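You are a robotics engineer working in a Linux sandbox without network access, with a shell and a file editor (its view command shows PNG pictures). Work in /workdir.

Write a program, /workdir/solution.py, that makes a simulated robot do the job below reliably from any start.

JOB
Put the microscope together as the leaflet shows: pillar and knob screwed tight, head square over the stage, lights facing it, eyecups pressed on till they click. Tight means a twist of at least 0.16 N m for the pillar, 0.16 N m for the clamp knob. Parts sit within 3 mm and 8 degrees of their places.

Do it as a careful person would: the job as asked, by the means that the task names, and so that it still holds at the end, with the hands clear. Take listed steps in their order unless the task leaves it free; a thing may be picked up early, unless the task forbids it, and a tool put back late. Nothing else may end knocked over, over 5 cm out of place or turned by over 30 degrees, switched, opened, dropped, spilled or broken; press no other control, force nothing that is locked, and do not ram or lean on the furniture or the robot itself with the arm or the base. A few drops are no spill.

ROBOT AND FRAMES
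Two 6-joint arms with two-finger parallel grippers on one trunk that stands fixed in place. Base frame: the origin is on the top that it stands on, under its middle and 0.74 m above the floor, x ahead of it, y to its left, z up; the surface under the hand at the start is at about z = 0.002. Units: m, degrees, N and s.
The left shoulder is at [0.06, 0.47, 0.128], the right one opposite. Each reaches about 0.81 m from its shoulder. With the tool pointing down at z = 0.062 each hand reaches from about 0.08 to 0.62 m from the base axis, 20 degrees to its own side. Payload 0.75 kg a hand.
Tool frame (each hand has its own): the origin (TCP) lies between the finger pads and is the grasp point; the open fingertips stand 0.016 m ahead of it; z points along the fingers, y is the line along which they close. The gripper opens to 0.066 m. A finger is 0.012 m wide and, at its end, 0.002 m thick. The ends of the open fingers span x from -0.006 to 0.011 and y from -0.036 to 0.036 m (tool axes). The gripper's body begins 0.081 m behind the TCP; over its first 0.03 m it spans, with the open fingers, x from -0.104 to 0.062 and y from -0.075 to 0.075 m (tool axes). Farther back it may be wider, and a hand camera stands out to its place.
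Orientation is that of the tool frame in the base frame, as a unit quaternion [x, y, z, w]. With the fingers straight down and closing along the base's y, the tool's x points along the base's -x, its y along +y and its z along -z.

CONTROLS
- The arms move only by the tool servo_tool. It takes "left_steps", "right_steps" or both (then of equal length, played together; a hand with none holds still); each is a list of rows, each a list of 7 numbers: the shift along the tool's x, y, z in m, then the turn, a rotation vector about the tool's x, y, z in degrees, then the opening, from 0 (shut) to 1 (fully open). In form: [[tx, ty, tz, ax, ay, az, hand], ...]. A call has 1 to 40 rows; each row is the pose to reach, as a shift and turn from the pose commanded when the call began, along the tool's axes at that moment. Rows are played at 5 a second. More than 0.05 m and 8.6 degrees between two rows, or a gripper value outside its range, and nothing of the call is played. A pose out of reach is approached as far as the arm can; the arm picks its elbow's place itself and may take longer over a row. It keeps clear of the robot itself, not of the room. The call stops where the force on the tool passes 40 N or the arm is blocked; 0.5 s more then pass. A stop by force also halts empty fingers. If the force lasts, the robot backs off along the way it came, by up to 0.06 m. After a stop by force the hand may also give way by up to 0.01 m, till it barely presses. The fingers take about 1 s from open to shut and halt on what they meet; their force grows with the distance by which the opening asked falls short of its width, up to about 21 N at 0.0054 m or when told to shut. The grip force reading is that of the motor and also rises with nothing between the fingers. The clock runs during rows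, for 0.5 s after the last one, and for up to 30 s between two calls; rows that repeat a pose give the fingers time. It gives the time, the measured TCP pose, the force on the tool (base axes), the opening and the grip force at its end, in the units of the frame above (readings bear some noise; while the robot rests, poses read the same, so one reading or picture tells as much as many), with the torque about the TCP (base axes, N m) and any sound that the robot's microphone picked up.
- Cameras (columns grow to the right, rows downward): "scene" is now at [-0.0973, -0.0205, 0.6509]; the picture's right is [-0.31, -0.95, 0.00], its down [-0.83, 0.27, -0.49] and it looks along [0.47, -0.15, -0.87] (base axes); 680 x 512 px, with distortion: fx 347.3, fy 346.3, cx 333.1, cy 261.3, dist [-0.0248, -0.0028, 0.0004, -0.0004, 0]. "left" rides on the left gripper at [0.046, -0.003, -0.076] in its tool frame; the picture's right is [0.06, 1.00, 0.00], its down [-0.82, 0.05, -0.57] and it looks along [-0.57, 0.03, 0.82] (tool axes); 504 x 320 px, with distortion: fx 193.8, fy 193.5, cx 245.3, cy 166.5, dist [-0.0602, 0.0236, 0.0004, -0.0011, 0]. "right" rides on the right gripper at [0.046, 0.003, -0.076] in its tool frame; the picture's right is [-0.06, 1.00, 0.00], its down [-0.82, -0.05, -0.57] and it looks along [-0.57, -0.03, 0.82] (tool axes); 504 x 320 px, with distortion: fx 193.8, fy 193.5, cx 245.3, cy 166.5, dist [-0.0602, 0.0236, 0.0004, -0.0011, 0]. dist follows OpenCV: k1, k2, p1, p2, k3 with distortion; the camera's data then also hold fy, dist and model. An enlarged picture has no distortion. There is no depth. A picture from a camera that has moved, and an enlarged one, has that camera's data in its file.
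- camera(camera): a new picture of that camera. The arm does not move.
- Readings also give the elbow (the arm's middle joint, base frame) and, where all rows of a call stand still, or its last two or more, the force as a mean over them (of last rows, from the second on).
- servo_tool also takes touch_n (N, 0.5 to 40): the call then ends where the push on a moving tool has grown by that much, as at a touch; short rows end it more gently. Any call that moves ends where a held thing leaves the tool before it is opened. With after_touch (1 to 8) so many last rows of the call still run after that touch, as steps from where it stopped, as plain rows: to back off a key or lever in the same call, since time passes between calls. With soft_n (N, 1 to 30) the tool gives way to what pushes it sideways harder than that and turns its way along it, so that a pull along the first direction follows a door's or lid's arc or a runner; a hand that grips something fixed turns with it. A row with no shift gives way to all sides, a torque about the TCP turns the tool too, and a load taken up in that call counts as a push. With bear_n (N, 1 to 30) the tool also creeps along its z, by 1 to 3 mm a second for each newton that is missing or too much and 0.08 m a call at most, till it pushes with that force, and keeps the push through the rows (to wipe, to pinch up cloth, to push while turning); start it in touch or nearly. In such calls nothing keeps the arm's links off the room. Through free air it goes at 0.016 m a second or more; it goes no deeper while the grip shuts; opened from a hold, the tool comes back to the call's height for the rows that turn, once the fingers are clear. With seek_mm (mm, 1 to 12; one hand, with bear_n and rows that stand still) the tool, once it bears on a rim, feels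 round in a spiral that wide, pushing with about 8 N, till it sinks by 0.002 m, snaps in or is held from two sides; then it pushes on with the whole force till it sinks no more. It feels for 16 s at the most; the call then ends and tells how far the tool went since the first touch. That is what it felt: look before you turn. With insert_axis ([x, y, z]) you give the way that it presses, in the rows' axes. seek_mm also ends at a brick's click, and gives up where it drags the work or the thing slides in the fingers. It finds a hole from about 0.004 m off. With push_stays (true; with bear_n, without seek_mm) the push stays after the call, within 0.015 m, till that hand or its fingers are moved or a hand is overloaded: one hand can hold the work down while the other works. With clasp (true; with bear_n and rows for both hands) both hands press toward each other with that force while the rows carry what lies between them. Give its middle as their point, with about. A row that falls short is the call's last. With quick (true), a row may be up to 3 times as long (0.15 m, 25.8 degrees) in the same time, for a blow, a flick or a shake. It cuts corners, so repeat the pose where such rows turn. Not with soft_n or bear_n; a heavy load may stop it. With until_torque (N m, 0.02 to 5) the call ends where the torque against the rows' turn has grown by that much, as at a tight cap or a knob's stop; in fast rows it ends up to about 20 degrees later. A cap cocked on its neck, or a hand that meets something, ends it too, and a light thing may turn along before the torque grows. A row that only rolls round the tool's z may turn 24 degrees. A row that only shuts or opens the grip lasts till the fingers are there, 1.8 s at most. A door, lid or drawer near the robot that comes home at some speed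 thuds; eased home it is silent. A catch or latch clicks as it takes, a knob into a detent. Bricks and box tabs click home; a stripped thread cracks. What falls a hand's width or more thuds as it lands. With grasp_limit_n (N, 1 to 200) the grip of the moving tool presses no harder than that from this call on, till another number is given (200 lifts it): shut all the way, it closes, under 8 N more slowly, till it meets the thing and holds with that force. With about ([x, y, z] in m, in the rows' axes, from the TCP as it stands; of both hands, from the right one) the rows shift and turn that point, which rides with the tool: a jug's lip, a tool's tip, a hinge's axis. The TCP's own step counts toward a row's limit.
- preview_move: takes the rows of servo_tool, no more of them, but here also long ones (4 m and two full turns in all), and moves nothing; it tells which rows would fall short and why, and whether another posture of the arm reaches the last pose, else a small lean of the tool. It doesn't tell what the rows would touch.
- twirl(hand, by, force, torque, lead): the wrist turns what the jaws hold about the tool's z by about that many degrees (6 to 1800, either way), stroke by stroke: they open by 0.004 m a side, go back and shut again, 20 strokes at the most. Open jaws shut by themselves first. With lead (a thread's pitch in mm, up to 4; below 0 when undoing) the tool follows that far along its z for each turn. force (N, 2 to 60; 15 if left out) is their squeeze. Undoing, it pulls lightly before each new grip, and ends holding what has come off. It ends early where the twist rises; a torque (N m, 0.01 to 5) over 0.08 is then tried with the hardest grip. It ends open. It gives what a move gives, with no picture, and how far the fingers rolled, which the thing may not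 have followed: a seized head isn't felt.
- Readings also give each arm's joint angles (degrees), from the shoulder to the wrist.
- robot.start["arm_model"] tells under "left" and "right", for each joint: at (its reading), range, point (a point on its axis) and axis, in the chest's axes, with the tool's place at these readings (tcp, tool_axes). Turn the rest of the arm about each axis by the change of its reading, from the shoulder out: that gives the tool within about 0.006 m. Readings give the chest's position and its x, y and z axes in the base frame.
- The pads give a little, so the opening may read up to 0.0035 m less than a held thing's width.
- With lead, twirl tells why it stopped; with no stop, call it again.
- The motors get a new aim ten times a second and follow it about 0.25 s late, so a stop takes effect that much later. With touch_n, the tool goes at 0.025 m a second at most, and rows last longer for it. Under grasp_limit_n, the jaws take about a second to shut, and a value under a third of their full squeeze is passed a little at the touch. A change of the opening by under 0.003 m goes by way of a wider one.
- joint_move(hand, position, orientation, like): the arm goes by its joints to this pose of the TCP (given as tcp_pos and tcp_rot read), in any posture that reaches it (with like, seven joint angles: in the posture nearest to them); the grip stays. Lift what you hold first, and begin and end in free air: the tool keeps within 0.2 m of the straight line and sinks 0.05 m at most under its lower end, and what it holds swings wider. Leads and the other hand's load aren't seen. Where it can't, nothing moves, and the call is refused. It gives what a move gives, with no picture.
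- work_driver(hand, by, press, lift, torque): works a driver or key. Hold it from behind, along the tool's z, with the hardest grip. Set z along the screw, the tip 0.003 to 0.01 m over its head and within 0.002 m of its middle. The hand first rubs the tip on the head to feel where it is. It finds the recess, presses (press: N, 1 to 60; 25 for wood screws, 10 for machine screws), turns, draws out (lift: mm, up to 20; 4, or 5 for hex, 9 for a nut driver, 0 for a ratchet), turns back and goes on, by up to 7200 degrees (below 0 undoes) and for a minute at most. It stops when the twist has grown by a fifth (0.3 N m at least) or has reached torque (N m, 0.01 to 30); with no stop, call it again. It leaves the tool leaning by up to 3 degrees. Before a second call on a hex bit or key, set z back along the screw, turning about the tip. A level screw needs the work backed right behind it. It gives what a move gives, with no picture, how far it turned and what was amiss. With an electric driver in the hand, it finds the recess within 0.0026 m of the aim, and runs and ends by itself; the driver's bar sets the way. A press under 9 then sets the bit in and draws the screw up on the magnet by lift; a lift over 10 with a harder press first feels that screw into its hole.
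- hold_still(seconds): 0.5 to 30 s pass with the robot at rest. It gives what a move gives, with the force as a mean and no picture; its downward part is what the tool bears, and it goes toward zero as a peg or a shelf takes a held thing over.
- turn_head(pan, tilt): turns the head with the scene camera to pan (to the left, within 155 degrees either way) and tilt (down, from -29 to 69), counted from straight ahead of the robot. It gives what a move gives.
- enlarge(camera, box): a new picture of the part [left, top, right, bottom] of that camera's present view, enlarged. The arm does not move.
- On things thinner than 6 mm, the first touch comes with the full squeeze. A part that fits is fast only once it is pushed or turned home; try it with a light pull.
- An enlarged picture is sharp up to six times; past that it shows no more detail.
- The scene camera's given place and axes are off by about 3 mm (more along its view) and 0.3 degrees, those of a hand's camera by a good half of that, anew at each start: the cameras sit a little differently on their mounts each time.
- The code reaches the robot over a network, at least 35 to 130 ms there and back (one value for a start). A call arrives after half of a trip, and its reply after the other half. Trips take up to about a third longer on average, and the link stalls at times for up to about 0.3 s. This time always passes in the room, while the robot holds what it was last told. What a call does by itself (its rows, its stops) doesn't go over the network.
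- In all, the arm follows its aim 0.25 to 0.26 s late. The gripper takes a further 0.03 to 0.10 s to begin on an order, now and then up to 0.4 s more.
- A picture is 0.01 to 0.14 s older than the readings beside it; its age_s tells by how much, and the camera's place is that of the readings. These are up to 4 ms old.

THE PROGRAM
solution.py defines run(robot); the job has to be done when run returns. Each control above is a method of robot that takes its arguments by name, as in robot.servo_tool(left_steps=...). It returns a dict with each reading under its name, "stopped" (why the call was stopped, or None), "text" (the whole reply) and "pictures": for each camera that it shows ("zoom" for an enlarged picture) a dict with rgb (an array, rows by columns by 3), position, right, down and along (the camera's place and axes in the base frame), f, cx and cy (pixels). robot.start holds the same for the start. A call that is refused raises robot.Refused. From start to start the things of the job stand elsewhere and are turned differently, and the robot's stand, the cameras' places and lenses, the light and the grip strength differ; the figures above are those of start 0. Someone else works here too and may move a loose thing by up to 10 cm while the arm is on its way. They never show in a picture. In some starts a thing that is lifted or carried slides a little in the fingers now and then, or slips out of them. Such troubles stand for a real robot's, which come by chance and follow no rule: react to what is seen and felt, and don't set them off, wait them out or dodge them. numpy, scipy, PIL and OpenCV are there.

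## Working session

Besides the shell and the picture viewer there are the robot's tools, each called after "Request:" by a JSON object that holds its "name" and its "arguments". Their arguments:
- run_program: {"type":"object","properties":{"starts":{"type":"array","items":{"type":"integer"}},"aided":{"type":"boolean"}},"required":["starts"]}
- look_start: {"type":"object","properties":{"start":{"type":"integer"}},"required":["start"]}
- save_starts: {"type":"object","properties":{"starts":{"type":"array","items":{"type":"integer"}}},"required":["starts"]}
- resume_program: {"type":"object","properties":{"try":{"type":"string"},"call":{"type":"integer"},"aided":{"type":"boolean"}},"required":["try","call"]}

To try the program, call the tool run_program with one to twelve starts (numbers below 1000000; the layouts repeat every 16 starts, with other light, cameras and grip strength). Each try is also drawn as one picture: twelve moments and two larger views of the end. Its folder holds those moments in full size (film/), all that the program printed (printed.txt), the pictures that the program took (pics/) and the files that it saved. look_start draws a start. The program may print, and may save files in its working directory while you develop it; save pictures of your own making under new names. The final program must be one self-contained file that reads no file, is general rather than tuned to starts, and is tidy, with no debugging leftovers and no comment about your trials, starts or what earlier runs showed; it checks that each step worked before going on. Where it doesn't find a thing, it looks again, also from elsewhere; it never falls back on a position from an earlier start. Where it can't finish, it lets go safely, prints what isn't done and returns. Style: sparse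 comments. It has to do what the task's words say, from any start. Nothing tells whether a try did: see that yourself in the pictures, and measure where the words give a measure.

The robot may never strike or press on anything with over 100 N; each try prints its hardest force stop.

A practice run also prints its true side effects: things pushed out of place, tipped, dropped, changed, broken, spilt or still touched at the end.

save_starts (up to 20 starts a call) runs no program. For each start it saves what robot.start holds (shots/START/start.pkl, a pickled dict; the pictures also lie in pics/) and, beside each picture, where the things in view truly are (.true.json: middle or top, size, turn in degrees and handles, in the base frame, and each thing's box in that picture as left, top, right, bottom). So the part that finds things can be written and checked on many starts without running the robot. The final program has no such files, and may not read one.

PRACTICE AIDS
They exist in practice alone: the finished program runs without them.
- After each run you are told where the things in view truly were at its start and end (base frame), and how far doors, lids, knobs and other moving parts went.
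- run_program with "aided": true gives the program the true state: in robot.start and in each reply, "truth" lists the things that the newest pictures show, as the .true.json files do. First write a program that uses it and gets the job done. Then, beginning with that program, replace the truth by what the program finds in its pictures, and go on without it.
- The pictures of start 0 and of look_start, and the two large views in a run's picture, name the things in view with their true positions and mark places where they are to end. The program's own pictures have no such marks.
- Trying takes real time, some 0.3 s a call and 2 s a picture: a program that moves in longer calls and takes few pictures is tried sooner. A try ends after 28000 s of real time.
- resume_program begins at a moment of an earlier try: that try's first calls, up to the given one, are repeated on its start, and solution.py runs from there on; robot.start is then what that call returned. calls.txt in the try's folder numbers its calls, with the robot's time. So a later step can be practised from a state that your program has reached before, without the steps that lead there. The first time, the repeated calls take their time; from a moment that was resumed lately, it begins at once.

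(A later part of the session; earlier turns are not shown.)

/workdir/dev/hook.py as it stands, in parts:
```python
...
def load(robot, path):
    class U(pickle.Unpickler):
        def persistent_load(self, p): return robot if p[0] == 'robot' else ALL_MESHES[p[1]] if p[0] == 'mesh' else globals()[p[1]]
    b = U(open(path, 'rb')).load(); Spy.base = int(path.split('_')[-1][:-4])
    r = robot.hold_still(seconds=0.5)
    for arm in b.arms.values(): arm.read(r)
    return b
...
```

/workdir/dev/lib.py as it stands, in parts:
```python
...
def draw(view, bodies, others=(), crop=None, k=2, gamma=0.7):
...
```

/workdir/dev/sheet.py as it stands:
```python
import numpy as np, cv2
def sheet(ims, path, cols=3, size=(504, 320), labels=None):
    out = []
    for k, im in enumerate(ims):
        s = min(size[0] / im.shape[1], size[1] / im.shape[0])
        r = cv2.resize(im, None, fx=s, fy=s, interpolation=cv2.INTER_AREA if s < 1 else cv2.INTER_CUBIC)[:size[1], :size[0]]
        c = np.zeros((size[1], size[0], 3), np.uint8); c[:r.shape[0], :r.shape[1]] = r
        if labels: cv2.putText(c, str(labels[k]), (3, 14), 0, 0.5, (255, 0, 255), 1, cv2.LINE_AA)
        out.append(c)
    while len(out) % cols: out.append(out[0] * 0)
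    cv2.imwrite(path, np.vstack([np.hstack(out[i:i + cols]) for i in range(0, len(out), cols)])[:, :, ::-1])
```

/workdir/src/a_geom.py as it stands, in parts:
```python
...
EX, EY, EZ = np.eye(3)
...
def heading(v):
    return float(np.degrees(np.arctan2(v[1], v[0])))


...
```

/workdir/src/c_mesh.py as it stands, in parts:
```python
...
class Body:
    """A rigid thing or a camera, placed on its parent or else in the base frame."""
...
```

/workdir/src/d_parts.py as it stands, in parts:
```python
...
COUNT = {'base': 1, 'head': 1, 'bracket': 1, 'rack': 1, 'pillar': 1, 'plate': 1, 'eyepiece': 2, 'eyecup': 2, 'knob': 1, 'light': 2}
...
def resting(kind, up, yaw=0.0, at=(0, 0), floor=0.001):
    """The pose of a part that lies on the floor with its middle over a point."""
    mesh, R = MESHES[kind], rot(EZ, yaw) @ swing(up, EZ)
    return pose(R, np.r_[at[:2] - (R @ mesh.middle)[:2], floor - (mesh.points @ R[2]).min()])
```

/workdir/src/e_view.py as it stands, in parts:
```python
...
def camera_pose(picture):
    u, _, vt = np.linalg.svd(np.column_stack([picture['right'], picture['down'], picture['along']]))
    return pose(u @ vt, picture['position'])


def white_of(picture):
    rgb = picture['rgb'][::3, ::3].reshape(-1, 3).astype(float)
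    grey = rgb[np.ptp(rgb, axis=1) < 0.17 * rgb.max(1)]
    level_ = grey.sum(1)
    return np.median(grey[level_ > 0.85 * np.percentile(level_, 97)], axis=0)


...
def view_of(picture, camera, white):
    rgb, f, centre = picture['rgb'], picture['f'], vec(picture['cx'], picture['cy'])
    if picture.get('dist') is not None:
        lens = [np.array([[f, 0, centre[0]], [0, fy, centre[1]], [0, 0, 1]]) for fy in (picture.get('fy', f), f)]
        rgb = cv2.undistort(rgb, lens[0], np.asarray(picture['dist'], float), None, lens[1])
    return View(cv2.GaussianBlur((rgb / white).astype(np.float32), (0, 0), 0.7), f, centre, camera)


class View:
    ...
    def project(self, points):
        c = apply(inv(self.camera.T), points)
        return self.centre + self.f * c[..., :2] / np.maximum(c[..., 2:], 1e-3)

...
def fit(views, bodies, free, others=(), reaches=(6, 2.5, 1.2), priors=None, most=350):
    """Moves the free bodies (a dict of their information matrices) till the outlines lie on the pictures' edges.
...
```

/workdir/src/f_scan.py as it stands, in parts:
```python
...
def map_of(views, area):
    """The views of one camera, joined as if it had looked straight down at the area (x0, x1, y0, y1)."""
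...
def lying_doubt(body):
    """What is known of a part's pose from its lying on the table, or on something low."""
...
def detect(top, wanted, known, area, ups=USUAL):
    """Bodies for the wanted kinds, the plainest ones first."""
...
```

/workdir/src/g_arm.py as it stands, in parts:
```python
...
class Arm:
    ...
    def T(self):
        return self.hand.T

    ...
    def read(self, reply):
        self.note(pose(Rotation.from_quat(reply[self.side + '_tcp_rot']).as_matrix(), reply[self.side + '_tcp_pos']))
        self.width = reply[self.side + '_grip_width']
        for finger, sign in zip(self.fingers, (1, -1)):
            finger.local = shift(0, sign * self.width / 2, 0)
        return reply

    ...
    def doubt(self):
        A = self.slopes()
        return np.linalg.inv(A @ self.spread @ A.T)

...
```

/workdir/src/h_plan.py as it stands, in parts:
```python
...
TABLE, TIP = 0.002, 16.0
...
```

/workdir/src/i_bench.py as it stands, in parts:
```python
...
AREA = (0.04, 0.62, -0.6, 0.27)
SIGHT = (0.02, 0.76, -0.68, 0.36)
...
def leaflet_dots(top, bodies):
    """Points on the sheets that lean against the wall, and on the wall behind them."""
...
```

```bash
cd /workdir; cat src/i_bench.py dev/hook.py dev/x.py dev/build.sh dev/lib.py dev/looks.py dev/sub.py
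```

```text
# ---------------------------------------------------------------- seeing, picking and placing

AREA = (0.04, 0.62, -0.6, 0.27)
SIGHT = (0.02, 0.76, -0.68, 0.36)
PARK = {'left': (0.25, 0.58, 0.3), 'right': (0.2, -0.68, 0.3)}


class Lost(Trouble):
    pass


def pointing_down(side, place):
    place = vec(*place)
    return pose(tool_axes(-EZ, level(heading(place - SHOULDER[side]) + 90)), place)


def corners(body):
    return apply(body.T, body.mesh.points[::5])


def leaflet_dots(top, bodies):
    """Points on the sheets that lean against the wall, and on the wall behind them."""
    rgb = top.rgb
    paper = (np.ptp(rgb, axis=2) < 0.2 * rgb.max(2)).astype(np.uint8)
    paper = cv2.morphologyEx(paper, cv2.MORPH_CLOSE, np.ones((9, 9)))
    for body in bodies:
        if body.kind in ('base', 'head', 'bracket', 'pillar'):
            cv2.fillConvexPoly(paper, cv2.convexHull(top.project(apply(body.T, body.mesh.points)).astype(np.int32)), 0)
    paper = cv2.morphologyEx(paper, cv2.MORPH_OPEN, np.ones((60, 50)))
    labels = cv2.connectedComponents(paper)[1]
    paper = np.isin(labels, labels[0][labels[0] > 0])
    paper[int((SIGHT[1] - 0.36) * MAP_SCALE):] = False
    u = np.arange(0, paper.shape[1], 5)
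    u = u[paper[:, u].any(0)]
    if not len(u):
        return np.zeros((0, 3))
    feet = np.column_stack([SIGHT[1] - (len(paper) - paper[::-1, u].argmax(0)) / MAP_SCALE, SIGHT[3] - u / MAP_SCALE, 0 * u])
    sheets = feet[:, None] + np.linspace(0, 1, 60)[:, None] * vec(0.16, 0, 0.27)
    wall = np.stack(np.meshgrid(np.percentile(feet[:, 0], 50) + 0.16, np.arange(-0.7, 0.5, 0.01), np.arange(0, 0.6, 0.01)), -1)
    return np.vstack([sheets.reshape(-1, 3), wall.reshape(-1, 3)])


class Bench:
    def __init__(self, robot):
        self.robot = robot
        self.arms = {side: Arm(robot, side) for side in ('right', 'left')}
        self.parts, self.walls, self.scene = [], np.zeros((0, 3)), None

    def named(self, kind):
        return [p for p in self.parts if p.kind == kind]

    def room(self, *without):
        return Room([p for p in self.parts if p not in without], self.walls)

    def robot_bodies(self):
        return [b for arm in self.arms.values() for b in [arm.hand] + arm.fingers]

    def carry(self, arm, T):
        load = apply(arm.held.local, arm.held.mesh.skin[::3]) if arm.held else np.zeros((0, 3))
        arm.follow(arm.paced(route(self.room(arm.held), arm, T, load), 0.03 if arm.held else 0.04))

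    def park(self, arm):
        T = pointing_down(arm.side, PARK[arm.side])
        if norm(arm.T[:3, 3] - T[:3, 3]) > 0.05:
            self.carry(arm, T)

    def chart(self):
        views = [self.scene.view(balance=not self.parts)]
        x0, x1, y0, y1 = AREA
        box = zoom_box(views[0], np.array([[x, y, z] for x in (x0, x1) for y in (y0, y1) for z in (0, 0.1)]), 0)
        us, vs = (np.linspace(box[k], box[k + 2], 4) for k in (0, 1))
        for i in range(3):
            for j in range(3):
                views += self.scene.zoom(views[0].eye + views[0].rays(np.array([[us[i], vs[j]], [us[i + 1], vs[j + 1]]])), 3)
        return views

    def survey(self):
        """Clears the view, finds the parts, and corrects the scene camera's place by them."""
        for arm in self.arms.values():
            out = arm.T[:3, 3] - SHOULDER[arm.side]
            lifted = SHOULDER[arm.side] * (1, 1, 0) + level(heading(out)) * min(norm(out[:2]), 0.38) + EZ * max(0.3, arm.T[2, 3])
            stations = [arm.joints(pointing_down(arm.side, p)) for p in (lifted, PARK[arm.side])]
            arm.follow(arm.paced([arm.q] + stations, 0.04))
        self.robot.turn_head(pan=-22, tilt=56)
        self.scene = Eye(self.robot, 'scene', self.robot.camera(camera='scene')['pictures']['scene'])
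        views = self.chart()
        self.parts = detect(map_of(views, SIGHT), [kind for kind, n in COUNT.items() for _ in range(n)], [], AREA)
        if not self.named('base'):
            raise Trouble('the base was not found')
        self.base = self.named('base')[0]
        self.base.T = resting('base', EZ, heading(self.base.T[:3, 0]), self.base.middle, TABLE)
        free = {p: lying_doubt(p) for p in self.parts}
        free[self.base], free[self.scene] = doubt((6, 6, 0.1), (0.05, 0.05, 5)), doubt(4, 0.4)
        fit(views[1:] + self.scene.zoom(corners(self.base)), self.parts, free, reaches=(3, 2, 1.2, 1))
        self.walls = leaflet_dots(map_of(views, SIGHT), self.parts)

    def calibrate(self, arm):
        """Finds where the hand truly is, from over the table, and where its camera sits on it."""
        aim = self.base.middle if arm.side == 'right' else vec(0.24, 0.1, 0)
        arm.opening = WIDEST
        self.carry(arm, pointing_down(arm.side, aim * (1, 1, 0) + (0, -0.04 if arm.side == 'right' else 0.04, 0.24)))
        wide = arm.eye.view(balance=True)
        tips = np.vstack([apply(f.T, np.array([[0, 0, 0.016], [0, 0, -0.02]])) for f in arm.fingers])
        fit(arm.eye.zoom(tips, 25), arm.fingers, {arm.eye: doubt(1.5, 0.1)}, reaches=(3, 2, 1))
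        covariance = self.align(arm, wide)[1]
        if covariance is None:
            raise Trouble(f'the {arm.side} camera does not show the parts')
        arm.learn(covariance)
        arm.calibrated = True

    def sight(self, arm, views, landmarks, subjects, reaches, priors):
        """Fits the hand and the subjects, allowing for small errors in the landmarks' places."""
        loose = {b: doubt(2, 2) if b.kind == 'light' else doubt(0.8, 0.5) for b in landmarks if b not in subjects and b is not self.base}
        kept = {b: b.local for b in loose}
        share, covariance = fit(views, list(dict.fromkeys(list(subjects) + landmarks)), {arm.hand: arm.doubt()} | subjects | loose,
                                self.parts + self.robot_bodies(), reaches, priors, most=160)
        for b, local in kept.items():
            b.local = local
        return share, covariance[:6, :6]

    def align(self, arm, view):
        """Corrects the hand's pose by all that its camera shows."""
        shown = [p for p in self.parts if not p.rides_on(arm.hand) and view.shows(view.project(p.middle), -40)]
        prior, best = arm.T, (0.0, arm.T, None)
        root, chance = np.linalg.cholesky(np.linalg.inv(arm.doubt())), np.random.default_rng(0)
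        reaches = (10, 5, 2.5, 1.5) if arm.calibrated else (25, 15, 8, 4, 2)
        for attempt in range(12 if shown else 0):
            arm.hand.T = moved(prior, root @ chance.normal(size=6) * (attempt > 0))
            share, covariance = self.sight(arm, [view], shown, {}, reaches, {arm.hand: prior})
            best = max(best, (share, arm.T, covariance), key=lambda b: b[0])
            if best[0] > (0.6 if arm.calibrated else 0.7) - 0.02 * attempt:
                break
        arm.hand.T = best[1] if best[0] > 0.35 else prior
        return shown, best[2] if best[0] > 0.35 else None

    def look(self, arm, subjects, focus, scene=True):
        """Fits the hand and the subjects (a dict of their information matrices) to close views of the focus points."""
        wide = arm.eye.view()
        close = arm.eye.zoom(focus, 25)
        far = self.scene.zoom(focus, 14) if scene else []
        priors = {b: b.local for b in [arm.hand, *subjects]}
        shown = self.align(arm, wide)[0]
        others = self.parts + self.robot_bodies()
        fit([wide] + far, list(subjects), subjects, others, (8, 5, 3))
        self.views = [wide] + close + far
        arm.learn(self.sight(arm, self.views, shown, subjects, (3, 1.8, 1), priors)[1])
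        return {b: max(quality(v, b, others) for v in self.views) for b in subjects}

    def plan(self, part, goals, arms, upright=False):
        """The cheapest arm, grasp, and poses of the part at both ends, for taking it to one of the goals."""
        room, watcher = self.room(part), self.scene.T[:3, 3]
        options, tree = grasps(part), cKDTree(part.mesh.skin)
        starts, best = twins(part.kind, part.T), (np.inf, None)

        def tilt_cost(poses, grasp):
            tilt = min(angle((T @ grasp.tool)[:3, 2], -EZ) for T in poses[:2] + poses[-2:])
            return (tilt / 40) ** 2 if tilt < 62 else np.inf

        def cheapest(arm, grasp, poses, ways):
            costs = [stance_cost(room, arm, T @ grasp.tool, grasp, ways(T @ grasp.tool), lowest(Body(part.mesh, T)), watcher) for T in poses]
            return min(costs), poses[int(np.argmin(costs))]

        options = [(g.cost + tilt_cost(starts, g) + tilt_cost(goals, g), g) for g in options if not upright or g.lean == 0]
        for bound, grasp in sorted(options, key=lambda o: o[0]):
            if bound >= best[0] - 0.1:
                break
            fingers = np.vstack([finger_dots(grasp.width + extra) for extra in (0.005, 0.016)] + [PALM_DOTS])
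            if min(tree.query(apply(backed(grasp.tool, d), fingers), distance_upper_bound=0.003)[0].min() for d in (0, 0.012, 0.024)) < 1.6 * MM:
                continue
            for arm in arms:
                first, start = cheapest(arm, grasp, starts, lambda T: [backed(T, 0.04), raised(T, 0.03)])
                if first + grasp.cost < best[0]:
                    second, goal = cheapest(arm, grasp, goals, lambda T: [raised(T, 0.04), backed(T, 0.03)])
                    best = min(best, (grasp.cost + first + second, (arm, grasp, start, goal)), key=lambda b: b[0])
        return best

    def pick(self, arm, part, grasp, start):
        if not arm.calibrated:
            self.calibrate(arm)
        part.T = start
        arm.opening = grasp.opening
        self.carry(arm, backed(grasp.tool_at(part), 0.04))
        for distance in (0.04, 0.018):
            arm.settle(backed(grasp.tool_at(part), distance), 2)
            if self.look(arm, {part: lying_doubt(part) * 2}, corners(part), scene=distance > 0.03)[part] < 0.5:
                raise Lost(f'the {part.kind} is not where it was')
        T = grasp.tool_at(part)
        arm.settle(backed(T, 0.018), 2)
        arm.glide(backed(T, 0.004), 0.006)
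        arm.settle(T, 0.9)
        arm.grip(0)
        if not -0.005 < arm.width - grasp.width < 0.003:
            raise Lost(f'the {part.kind} was missed')
        part.attach(arm.hand)
        part.local, arm.held = shift(0, -apply(part.local, grasp.point * MM)[1], 0) @ part.local, part
        arm.glide(raised(arm.T, 0.03), 0.01)
        self.check_hold(arm)

    def check_hold(self, arm):
        part = arm.held
        if self.look(arm, {part: doubt(2, 4)}, corners(part), scene=False)[part] < 0.5:
            raise Lost(f'the {part.kind} has slipped')

    def hover(self, arm, host, seat, height):
        """Holds the part over its seat on the host, as both cameras see them."""
        part = arm.held
        target = lambda h: raised(host.T @ seat, h) @ inv(part.local)
        self.carry(arm, target(height + 0.012))
        for h in (height + 0.012, height, height):
            arm.settle(target(h), 1.5)
            focus = np.vstack([corners(part), apply(host.T @ seat, part.mesh.points[::5])])
            self.look(arm, {part: doubt(1.5, 3), self.base: doubt((1, 1, 0.1), (0.05, 0.05, 0.5))}, focus)
            d = gap(arm.T, target(h))
            if h == height and norm(d[:2]) < 2.5 * MM and np.degrees(norm(d[3:])) < 2:
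                break

    def lower(self, arm, host, seat, entry):
        """Lets the part down past the rim that it would meet at the entry height."""
        part = arm.held
        target = lambda h: raised(host.T @ seat, h) @ inv(part.local)
        arm.settle(target(entry + 0.003), 0.7, part.local[:3, 3])
        arm.glide(target(entry), 0.003)
        arm.glide(target(entry - 0.005), 0.003)
        return part.T[2, 3] - (host.T @ seat)[2, 3]

    def release(self, arm, opening, parent=None):
        part, arm.held = arm.held, None
        part.attach(parent)
        arm.grip(opening)
        arm.glide(backed(arm.T, 0.04), 0.012)


# ---- development only
import pickle, os, time
np.set_printoptions(precision=1, suppress=True, linewidth=200)
KIND={'microscope base':'base','gooseneck light':'light','stage plate':'plate','focus bracket':'bracket','microscope head':'head','eyepiece':'eyepiece','pillar':'pillar','clamp knob':'knob','eyecup':'eyecup'}
LOG = open('log.txt', 'w')
def log(*a): print(f'[{Spy.n}]', *a, file=LOG, flush=True)
class Spy:
    n = 0; truth = []
    def __init__(self, robot): self.r = robot; self.start = robot.start; self.Refused = robot.Refused
    def __getattr__(self, name):
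        def call(**k):
            r = getattr(self.r, name)(**k); Spy.n += 1
            if r.get('truth') and name == 'camera' and k['camera'] == 'scene': Spy.truth = r['truth']
            extra = {a: b for a, b in k.items() if not a.endswith('steps')}
            if name not in ('camera', 'enlarge', 'turn_head') and (extra or r.get('stopped') or 'sound' in r['text']):
                s = 'left' if 'left_steps' in k or k.get('hand') == 'left' else 'right'
                keep = [l for l in r['text'].splitlines() if not l.startswith(('left', 'right', 'chest', 'head pan', 'truth', 'time_s'))]
                log('  ', name, extra, 't', r['time_s'], 'F', r.get(s + '_mean force', r[s + '_force']), 'Tq', r[s + '_torque'], 'w', r[s + '_grip_width'], '|', ' / '.join(keep)[:500])
            return r
        return call
def draw(view, bodies, others=(), k=1):
    im = (np.clip(view.rgb * 0.85, 0, 1) ** 0.7 * 255).astype(np.uint8)
    im = cv2.resize(im, None, fx=k, fy=k, interpolation=cv2.INTER_CUBIC)
    for b in bodies:
        o = Outline(view, b, list(bodies) + list(others), spacing=5, most=800)
        o.search(3)
        for p, t, fa in zip(o.at, o.match(1.2)[1], o.faint):
            cv2.circle(im, tuple(np.round(((p + .5) * k - .5) * 16).astype(int)), 12, ((0, 255, 255) if fa else (0, 255, 0)) if t > .25 else ((255, 0, 255) if fa else (255, 0, 0)), -1, cv2.LINE_AA, 4)
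    return im
def strip(ims, name):
    ims = [cv2.resize(i, (i.shape[1] * 320 // i.shape[0], 320), interpolation=cv2.INTER_AREA) for i in ims]
    cv2.imwrite(name, np.hstack(ims)[..., ::-1])
def pr(d): return f'{d[:3] * 1000} {np.degrees(d[3:])}'
_look = Bench.look
def look(self, arm, subjects, *a, **k):
    T0 = arm.T; L = {b: b.T if b.parent is None else b.local for b in subjects}; t0 = time.process_time()
    q = _look(self, arm, subjects, *a, **k)
    log('look', arm.side[0], 'hand', pr(gap(T0, arm.T)), '|', ' | '.join(f'{b.kind} q={q[b]:.2f} {pr(gap(L[b], b.local))}' for b in subjects), f'cpu {time.process_time() - t0:.1f}')
    strip([draw(v, self.parts + arm.fingers, self.robot_bodies()) for v in self.views], f'look{Spy.n:04d}.jpg')
    return q
Bench.look = look
def wrap_log(cls, name, after=None):
    f = getattr(cls, name)
    def g(self, *a, **k):
        t0 = time.process_time(); r = f(self, *a, **k)
        log(name, after(self, r, *a) if after else '', f'cpu {time.process_time() - t0:.1f}'); return r
    setattr(cls, name, g)
wrap_log(Bench, 'survey', lambda s, r: ' '.join(f'{p.kind}:{p.score:.2f}' for p in s.parts))
wrap_log(Bench, 'calibrate', lambda s, r, arm: f'{arm.error[:6]} {arm.error[6:9]*1000} eye {arm.eye.local[:3,3]*1000}')
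wrap_log(Bench, 'plan', lambda s, r, part, *a: f'{part.kind} cost {r[0]:.2f} ' + (f'{r[1][0].side} lean {r[1][1].lean} q {r[1][0].joints(r[1][2] @ r[1][1].tool)} -> {r[1][0].joints(r[1][3] @ r[1][1].tool)}' if r[1] else ''))
wrap_log(Arm, 'grip', lambda s, r, o: f'{o:.3f} -> {s.width}')
_glide = Arm.glide
def glide(self, T, *a, **k):
    d0 = gap(self.T, T); r = _glide(self, T, *a, **k); log('     glide', pr(d0), '->', pr(gap(self.T, T)), 'F', r[self.side + '_force']); return r
Arm.glide = glide
def save(bench, name):
    objs = {'parts': bench.parts}
    class P(pickle.Pickler):
        def persistent_id(self, o):
            if isinstance(o, Spy): return ('robot',)
            if isinstance(o, Mesh): return ('mesh', [k for k, m in ALL_MESHES.items() if m is o][0])
            if isinstance(o, type) and o.__name__ in globals() and globals()[o.__name__] is o and o.__module__ == Bench.__module__: return ('cls', o.__name__)
    bench.views = []
    with open(f'{name}_{Spy.n + Spy.base}.pkl', 'wb') as f: P(f).dump(bench)
    log('saved', name)
def load(robot, path):
    class U(pickle.Unpickler):
        def persistent_load(self, p): return robot if p[0] == 'robot' else ALL_MESHES[p[1]] if p[0] == 'mesh' else globals()[p[1]]
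    b = U(open(path, 'rb')).load(); Spy.base = int(path.split('_')[-1][:-4])
    r = robot.hold_still(seconds=0.5)
    for arm in b.arms.values(): arm.read(r)
    return b
Spy.base = 0
ALL_MESHES = dict(MESHES, palm=PALM, f0=FINGERS[0], f1=FINGERS[1], t0=TIPS[0], t1=TIPS[1])
def truth(bench, kinds):
    bench.robot.camera(camera='scene')
    for t in Spy.truth:
        if KIND.get(t['name']) in kinds: log('   truth', t['name'], t['centre'], 'yaw', t.get('yaw'), 'tilt', t.get('tilt'), t.get('foot_top_z'))
def run(robot):
    robot = Spy(robot); b = Bench(robot); out = []
    rng = np.random.default_rng(2)
    for side, places in (('right', [((0.28, -0.25, 0.24), 0), ((0.22, -0.05, 0.24), 20), ((0.35, -0.45, 0.22), 40)]), ('left', [((0.3, 0.25, 0.22), 0)])):
        arm = b.arms[side]
        for p, tilt in places:
            T0 = pointing_down(side, p) @ pose(rot(EY, -tilt))
            arm.follow(arm.paced([arm.q, arm.joints(T0)], 0.04))
            for k in range(45):
                T = moved(arm.T, np.r_[rng.normal(size=3) * [1.2, 1.2, 1.2, 5][k % 4] * MM, np.radians(rng.normal(size=3) * 0.3)] + 0.15 * gap(arm.T, T0))
                q0, p0, qt = arm.q, arm.play, arm.joints(T)
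                _glide(arm, T)
                q1 = arm.q
                if k % 3 == 0: arm.read(robot.r.hold_still(seconds=1.5))
                out.append((side, tilt, q0, p0, qt, q1, arm.q, gap(arm.true(q1), T)))
        if side == 'right': arm.follow(arm.paced([arm.q, arm.joints(pointing_down(side, PARK[side]))], 0.04))
    pickle.dump(out, open('data.pkl', 'wb'))
#!/bin/sh
cd /workdir && cat src/*.py "$@" > solution.py && python -m py_compile solution.py
import sys, pickle, json, glob, os, time
sys.path.insert(0, '/workdir/dev')
from sheet import sheet
for f in sorted(glob.glob('/workdir/src/*.py')):
    exec(compile(open(f).read(),f,'exec'))
np.set_printoptions(precision=2, suppress=True, linewidth=170)
def draw(view, bodies, others=(), crop=None, k=2, gamma=0.7):
    im = (np.clip(view.rgb * 0.85, 0, 1) ** gamma * 255).astype(np.uint8)
    im = cv2.resize(im, None, fx=k, fy=k, interpolation=cv2.INTER_CUBIC)
    for b in bodies:
        o = Outline(view, b, list(bodies) + list(others), spacing=4, most=1500)
        o.search(3)
        for p, t, fa in zip(o.at, o.match(1.2)[1], o.faint):
            cv2.circle(im, tuple(np.round(((p + .5) * k - .5) * 16).astype(int)), 14, ((0, 255, 255) if fa else (0, 255, 0)) if t > .25 else ((255, 0, 255) if fa else (255, 0, 0)), -1, cv2.LINE_AA, 4)
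    if crop is not None:
        p = view.project(apply(crop.T, crop.mesh.points)) * k
        lo = np.maximum(p.min(0) - 15 * k, 0).astype(int); hi = np.maximum(p.max(0) + 15 * k, lo + 5).astype(int)
        c = im[lo[1]:hi[1], lo[0]:hi[0]]
        im = c if c.size else im
    return im
KIND={'microscope base':'base','gooseneck light':'light','stage plate':'plate','focus bracket':'bracket','microscope head':'head','eyepiece':'eyepiece','pillar':'pillar','clamp knob':'knob','eyecup':'eyecup'}
import sys,glob,cv2,numpy as np
d=sys.argv[1]; lo=int(sys.argv[2]) if len(sys.argv)>2 else 0; hi=int(sys.argv[3]) if len(sys.argv)>3 else 9999
fs=[f for f in sorted(glob.glob(f'/workdir/runs/{d}*/look*.jpg')) if lo<=int(f[-8:-4])<=hi]
ims=[cv2.putText(cv2.imread(f),f[-8:-4],(5,20),0,.7,(0,0,255),2) for f in fs]
W=max(i.shape[1] for i in ims)
cv2.imwrite('/tmp/a.png',np.vstack([np.pad(i,((0,0),(0,W-i.shape[1]),(0,0))) for i in ims]))
def sub(path, *pairs):
    path='/workdir/'+path
    s=open(path).read()
    for a,b in zip(pairs[::2],pairs[1::2]):
        if isinstance(a,tuple): a=s[s.index(a[0]):s.index(a[1],s.index(a[0]))] if a[1] else s[s.index(a[0]):]
        assert a in s,(path,a)
        s=s.replace(a,b)
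    open(path,'w').write(s)
```

View /workdir/start0/pics/000_scene.png

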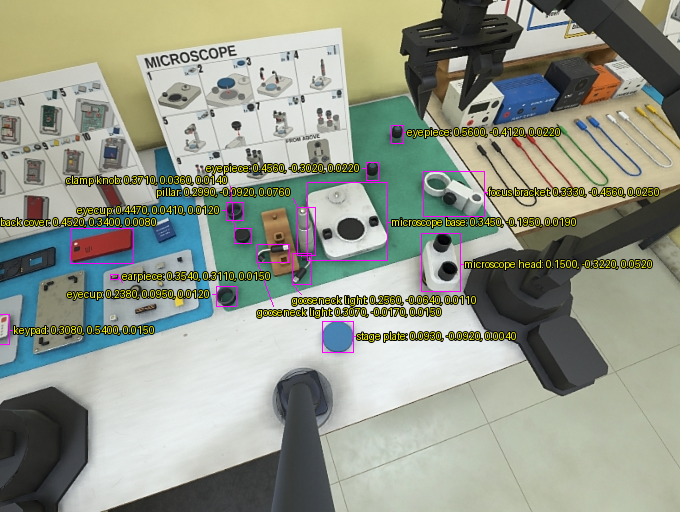

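```bash
cd /workdir; cat dev/t_scan.py; ls shots; ls runs/005_start0 runs/006_start1 runs/010_start9; cat runs/010_start9/log.txt | cut -c1-260 | head -90
```

```text
import os; os.environ['OMP_NUM_THREADS']=os.environ['OPENBLAS_NUM_THREADS']='1'
exec(open('/workdir/dev/lib.py').read())
AREA=(0.04,0.62,-0.6,0.27)
for s in eval(sys.argv[1]):
    D=pickle.load(open(glob.glob(f'/workdir/runs/00[56]_start{s}/data.pkl')[0],'rb'))
    t0=time.time()
    cam=Body(None,camera_pose(D['scene'])); white=white_of(D['scene'])
    top=map_of([view_of(p,cam,white) for p in [D['scene']]+D['tiles']],(0.02,0.74,-0.68,0.32))
    B=detect(top,[k for k,n in COUNT.items() for _ in range(n)],[],AREA)
    out=[]
    for t in D['truth']:
        k=KIND.get(t['name'])
        if k:
            c=[b for b in B if b.kind==k]
            d=[norm((b.middle-t['centre'])[:2]) for b in c]
            out.append(f"{k[:4]} {min(d)*1000:.0f}/{c[np.argmin(d)].score:.2f}"+('!!!' if min(d)>0.015 else '') if c else k+' MISSING!!!')
    print(s,f'{time.time()-t0:.0f}s',' '.join(out),'rack',[round(b.score,2) for b in B if b.kind=='rack'],flush=True)
    cv2.imwrite(f'/tmp/scan{s}.png',draw(top,B,k=1)[...,::-1])
0
1
10
11
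12
13
14
15
2
3
4
5
6
7
8
9
runs/005_start0:
calls.txt
data.pkl
film
film.png
pics
printed.txt
solution.py

runs/006_start1:
calls.txt
data.pkl
film
film.png
pics
printed.txt
solution.py

runs/010_start9:
calls.txt
film
film.png
hover_94.pkl
light_113.pkl
log.txt
look0007.jpg
look0010.jpg
look0021.jpg
look0028.jpg
look0032.jpg
look0044.jpg
look0050.jpg
pics
printed.txt
solution.py
[1]    hold_still {'seconds': 0.5} t 77.2 F [0.75, 0.08, -2.88] Tq [0.02, -0.02, 0.1] w 0.0659 | 
[1] plan light cost 5.63 right lean -60.0 q [67.5 52.9 47.7 15.6 99.9 37.3] -> [ 82.6  28.9 105.9 -60.6  75.9 136.2] cpu 2.0
[3]      glide [ 5.5 -3.6 -1.5] [ 0.1  0.  -0.3] -> [-2.1  2.   7.3] [ 0.5 -0.1  0.1] F [5.9, 13.1, 0.4]
[4]      glide [-2.1  2.   7.3] [ 0.5 -0.1  0.1] -> [ 1.2 -0.1 -0.2] [ 0.1 -0.2  0.1] F [0.7, -0.2, -2.7]
[7] look r hand [-0.6 -0.3  1.6] [0.2 0.6 0.6] | light q=0.94 [ 2.9  0.3 -6.5] [ 0.8 -0.3  0.2] cpu 0.5
[8]      glide [ -3.8  -4.7 -27.7] [ 0.3 -1.4 -0.4] -> [-0.3  0.4 -1.1] [-0.1 -0.  -0.4] F [5.5, 12.3, -1.0]
[10] look r hand [ 0.9  0.3 -0.3] [-0.1  0.4 -0.1] | light q=0.88 [ 0.7  0.3 -1.4] [-1.1 -2.8  0.2] cpu 0.2
[11]      glide [-1.5  0.3 -1.1] [ 0.9 -1.9  0.2] -> [-0.3  0.5 -1.4] [-0.4  0.1  0.2] F [4.8, 10.9, -0.9]
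[12]      glide [ -5.1  -2.5 -14.2] [-0.4  0.1  0.2] -> [ 0.3 -0.9 -0. ] [-0.   0.  -0.1] F [4.9, 10.3, -0.6]
[13]      glide [-1.  -1.7 -3.7] [-0.   0.  -0.1] -> [-1.1 -1.2 -3.3] [-0.5  0.3 -0.2] F [3.9, 11.0, 0.9]
[14]      glide [-1.1 -1.2 -3.3] [-0.5  0.3 -0.2] -> [ 0.3 -0.1 -3.2] [0.1 0.3 0.4] F [2.1, 0.8, 4.4]
[15]      glide [ 0.3 -0.1 -3.2] [0.1 0.3 0.4] -> [ 0.2  0.2 -3.3] [-0.3 -0.5  0.1] F [-3.2, -6.4, 5.7]
[16]      glide [ 0.2  0.2 -3.3] [-0.3 -0.5  0.1] -> [ 0.6 -0.2 -3.2] [ 0.2  0.3 -0.2] F [-4.0, -8.6, 7.9]
[17]      glide [ 0.6 -0.2 -3.2] [ 0.2  0.3 -0.2] -> [ 0.5 -0.2 -3.3] [-0.2 -0.4 -0.1] F [-0.5, -3.7, 13.4]
[18] grip 0.000 -> 0.0147 cpu 0.0
[19]      glide [ 0.  0. 30.] [0. 0. 0.] -> [-1.  -1.6 16.4] [0.  0.  0.1] F [1.9, 4.0, -2.9]
[21] look r hand [ 0.4  0.8 -0.6] [-0.1  0.1 -0.1] | light q=0.88 [-1.1 -0.4 -0.2] [ 1.1 -1.4  0.9] cpu 0.3
[23]      glide [ 2.3  0.9 -8. ] [-1.1  0.3 -0. ] -> [-1.7 -0.8 -0.9] [ 0.2 -0.  -0.1] F [-0.9, -5.4, 0.9]
[24]      glide [-1.7 -0.8 -0.9] [ 0.2 -0.  -0.1] -> [-0.4  1.1  2.2] [ 0.  -0.2  0.2] F [0.0, 3.6, -0.9]
[25]      glide [-0.4  1.1  2.2] [ 0.  -0.2  0.2] -> [ 0.9 -0.6 -0.8] [0.1 0.2 0.2] F [0.0, -2.1, -1.7]
[28] look r hand [-1.7  1.1 -2.8] [ 0.7 -0.7  0.1] | light q=0.94 [ 1.4  0.7 -2.2] [-4.1  2.1 -1.5] | base q=0.91 [ 0.  -0.8  0.1] [-0.  -0.  -0.1] cpu 1.0
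[29]      glide [  4.3  -2.4 -10.4] [-2.  -0.9 -4.3] -> [ 0.2 -1.4 -0.3] [-0.4  0.1 -0.2] F [-1.2, -4.9, 0.5]
[32] look r hand [0.4 0.5 0.9] [ 0.1 -0.  -0.2] | light q=0.92 [ 0.1 -0.  -0.2] [-0.9  0.5 -0.6] | base q=0.86 [-0.2  0.4  0. ] [-0.  -0.  -0.1] cpu 1.0
[32] saved hover
[33]      glide [-0.2 -1.2 -4.3] [-0.7 -0.4 -1.3] -> [ 0.1 -0.7  0.9] [-0.2 -0.   0.1] F [-0.8, -4.4, 0.9]
[34]      glide [ 0.1 -0.7  0.9] [-0.2 -0.   0.1] -> [0.1 2.4 1.6] [0.8 0.1 0.1] F [-0.5, 4.6, -2.7]
[35]      glide [0.1 2.4 1.6] [0.8 0.1 0.1] -> [-0.4 -1.7 -0.2] [-0.2 -0.1  0. ] F [-1.7, -1.2, -2.8]
[36]      glide [-0.4 -1.7 -0.2] [-0.2 -0.1  0. ] -> [-0.   0.8  0.8] [-0.2  0.2 -0.1] F [0.8, 5.7, -2.5]
[37]      glide [-0.   0.8  0.8] [-0.2  0.2 -0.1] -> [ 0.3 -0.7 -0.7] [-0.1 -0.2 -0. ] F [0.3, -3.0, -1.9]
[38]      glide [ 0.3 -0.7 -3.7] [-0.1 -0.2 -0. ] -> [-0.2 -0.1 -1.7] [-0.4  0.1 -0.1] F [0.0, 2.0, 1.5]
[39]      glide [-0.2 -0.1 -6.7] [-0.4  0.1 -0.1] -> [ 1.1 -0.7  0.1] [ 0.1 -0.2  0.1] F [-0.9, -5.1, 1.1]
[39] lower 0.004866409243044746
[40]      glide [ 1.1 -0.7 -6.9] [ 0.1 -0.2  0.1] -> [ 0.7 -0.7 -2.6] [-0.4 -0.2  0.2] F [-3.3, -1.0, 7.7]
[41]    servo_tool {'bear_n': 8, 'insert_axis': [0.867, 0.004, 0.499]} t 116.8 F [-4.42, -2.66, 9.03] Tq [-0.06, 0.2, -0.02] w 0.0146 | 
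[41]    press -> left [ 0.7 -0.9 -0.6] [-0.1  0.2  0. ]
[44] look r hand [ 0.5 -0.3  0.9] [-0.1 -0.  -0.2] | light q=0.83 [-0.4 -0.2  0.5] [1.8 0.3 0.6] cpu 0.9
[44] result [0.3 0.1 1.5] [-0.3  0.1 -2.1]
[45]    servo_tool {'bear_n': 15, 'insert_axis': [0.872, 0.008, 0.49]} t 119.9 F [-6.08, -5.13, 14.71] Tq [-0.09, 0.16, 0.0] w 0.0146 | 
[45]    press -> left [-0.6 -0.4 -0.3] [0.3 0.6 2. ]
[46] grip 0.032 -> 0.0314 cpu 0.0
[47]      glide [-32.4  12.6  19.8] [0. 0. 0.] -> [-0.4  1.2  7.6] [0.7 0.3 0.6] F [0.2, -2.1, -2.4]
[50] look r hand [-0.2 -0.1  0.4] [-0.1  0.  -0.2] | light q=0.88 [0.4 0.3 0.8] [-0.4 -0.1  1.6] cpu 0.9
[50] result [ 0.9 -0.1  1.2] [-0.3 -0.2 -0.4]
[51]    truth microscope base [0.31, -0.181, 0.019] yaw -100.0 tilt 0 [0.002, 0.035]
[51]    truth gooseneck light [0.284, -0.13, 0.057] yaw -99.0 tilt 0 [0.022, 0.092]
[51]    truth gooseneck light [0.5, -0.018, 0.01] yaw -14.0 tilt 90 [0.001, 0.018]
[51] saved light
```

```bash
cd /workdir; cat > dev/mk_layouts.py <<'E'
import os; os.environ['OMP_NUM_THREADS']=os.environ['OPENBLAS_NUM_THREADS']='1'
exec(open('/workdir/dev/lib.py').read())
for s in eval(sys.argv[1]):
    f=glob.glob(f'/workdir/runs/00[56]_start{s}/data.pkl')
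    if not f: continue
    D=pickle.load(open(f[0],'rb'))
    cam=Body(None,camera_pose(D['scene'])); white=white_of(D['scene'])
    views=[view_of(p,cam,white) for p in [D['scene']]+D['tiles']]
    B=detect(map_of(views,SIGHT),[k for k,n in COUNT.items() for _ in range(n)],[],AREA)
    base=[b for b in B if b.kind=='base'][0]
    base.T = resting('base', EZ, heading(base.T[:3, 0]), base.middle, TABLE)
    free = {p: lying_doubt(p) for p in B}
    free[base], free[cam] = doubt((6, 6, 0.1), (0.05, 0.05, 5)), doubt(4, 0.4)
    fit(views[1:], B, free, reaches=(3, 2, 1.2, 1))
    top=map_of(views,SIGHT)
    walls=leaflet_dots(top,B)
    pickle.dump(dict(parts=[(b.kind,b.T) for b in B],walls=walls,cam=cam.T),open(f'/workdir/dev/layout{s}.pkl','wb'))
    im=draw(top,B,k=1)
    for p in top.project(walls[walls[:,2]<0.002]): cv2.circle(im,tuple(p.astype(int)),2,(255,0,0),-1)
    cv2.imwrite(f'/tmp/scan{s}.png',im[...,::-1])
    print(s,len(B),flush=True)
E
(python dev/mk_layouts.py "[0,1,2,3,4,5,6,7]" & python dev/mk_layouts.py "[8,9,10,11,12,13,14,15]"; wait)
python - <<'E'
import cv2,numpy as np,os
ims=[]
for s in range(16):
    im=cv2.imread(f'/tmp/scan{s}.png') if s!=9 else None
    if im is None: continue
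    im=cv2.resize(im,None,fx=.42,fy=.42,interpolation=cv2.INTER_AREA); cv2.putText(im,str(s),(5,30),0,1,(0,0,255),2); ims.append(im)
ims+= [ims[0]*0]*(16-len(ims))
cv2.imwrite('/tmp/a.png',np.vstack([np.hstack(ims[i:i+4]) for i in range(0,16,4)]))
E
```

```text
0 13
8 13
1 13
10 13
11 13
2 13
12 13
3 13
13 13
4 13
14 13
5 13
15 13
6 13
7 13
```

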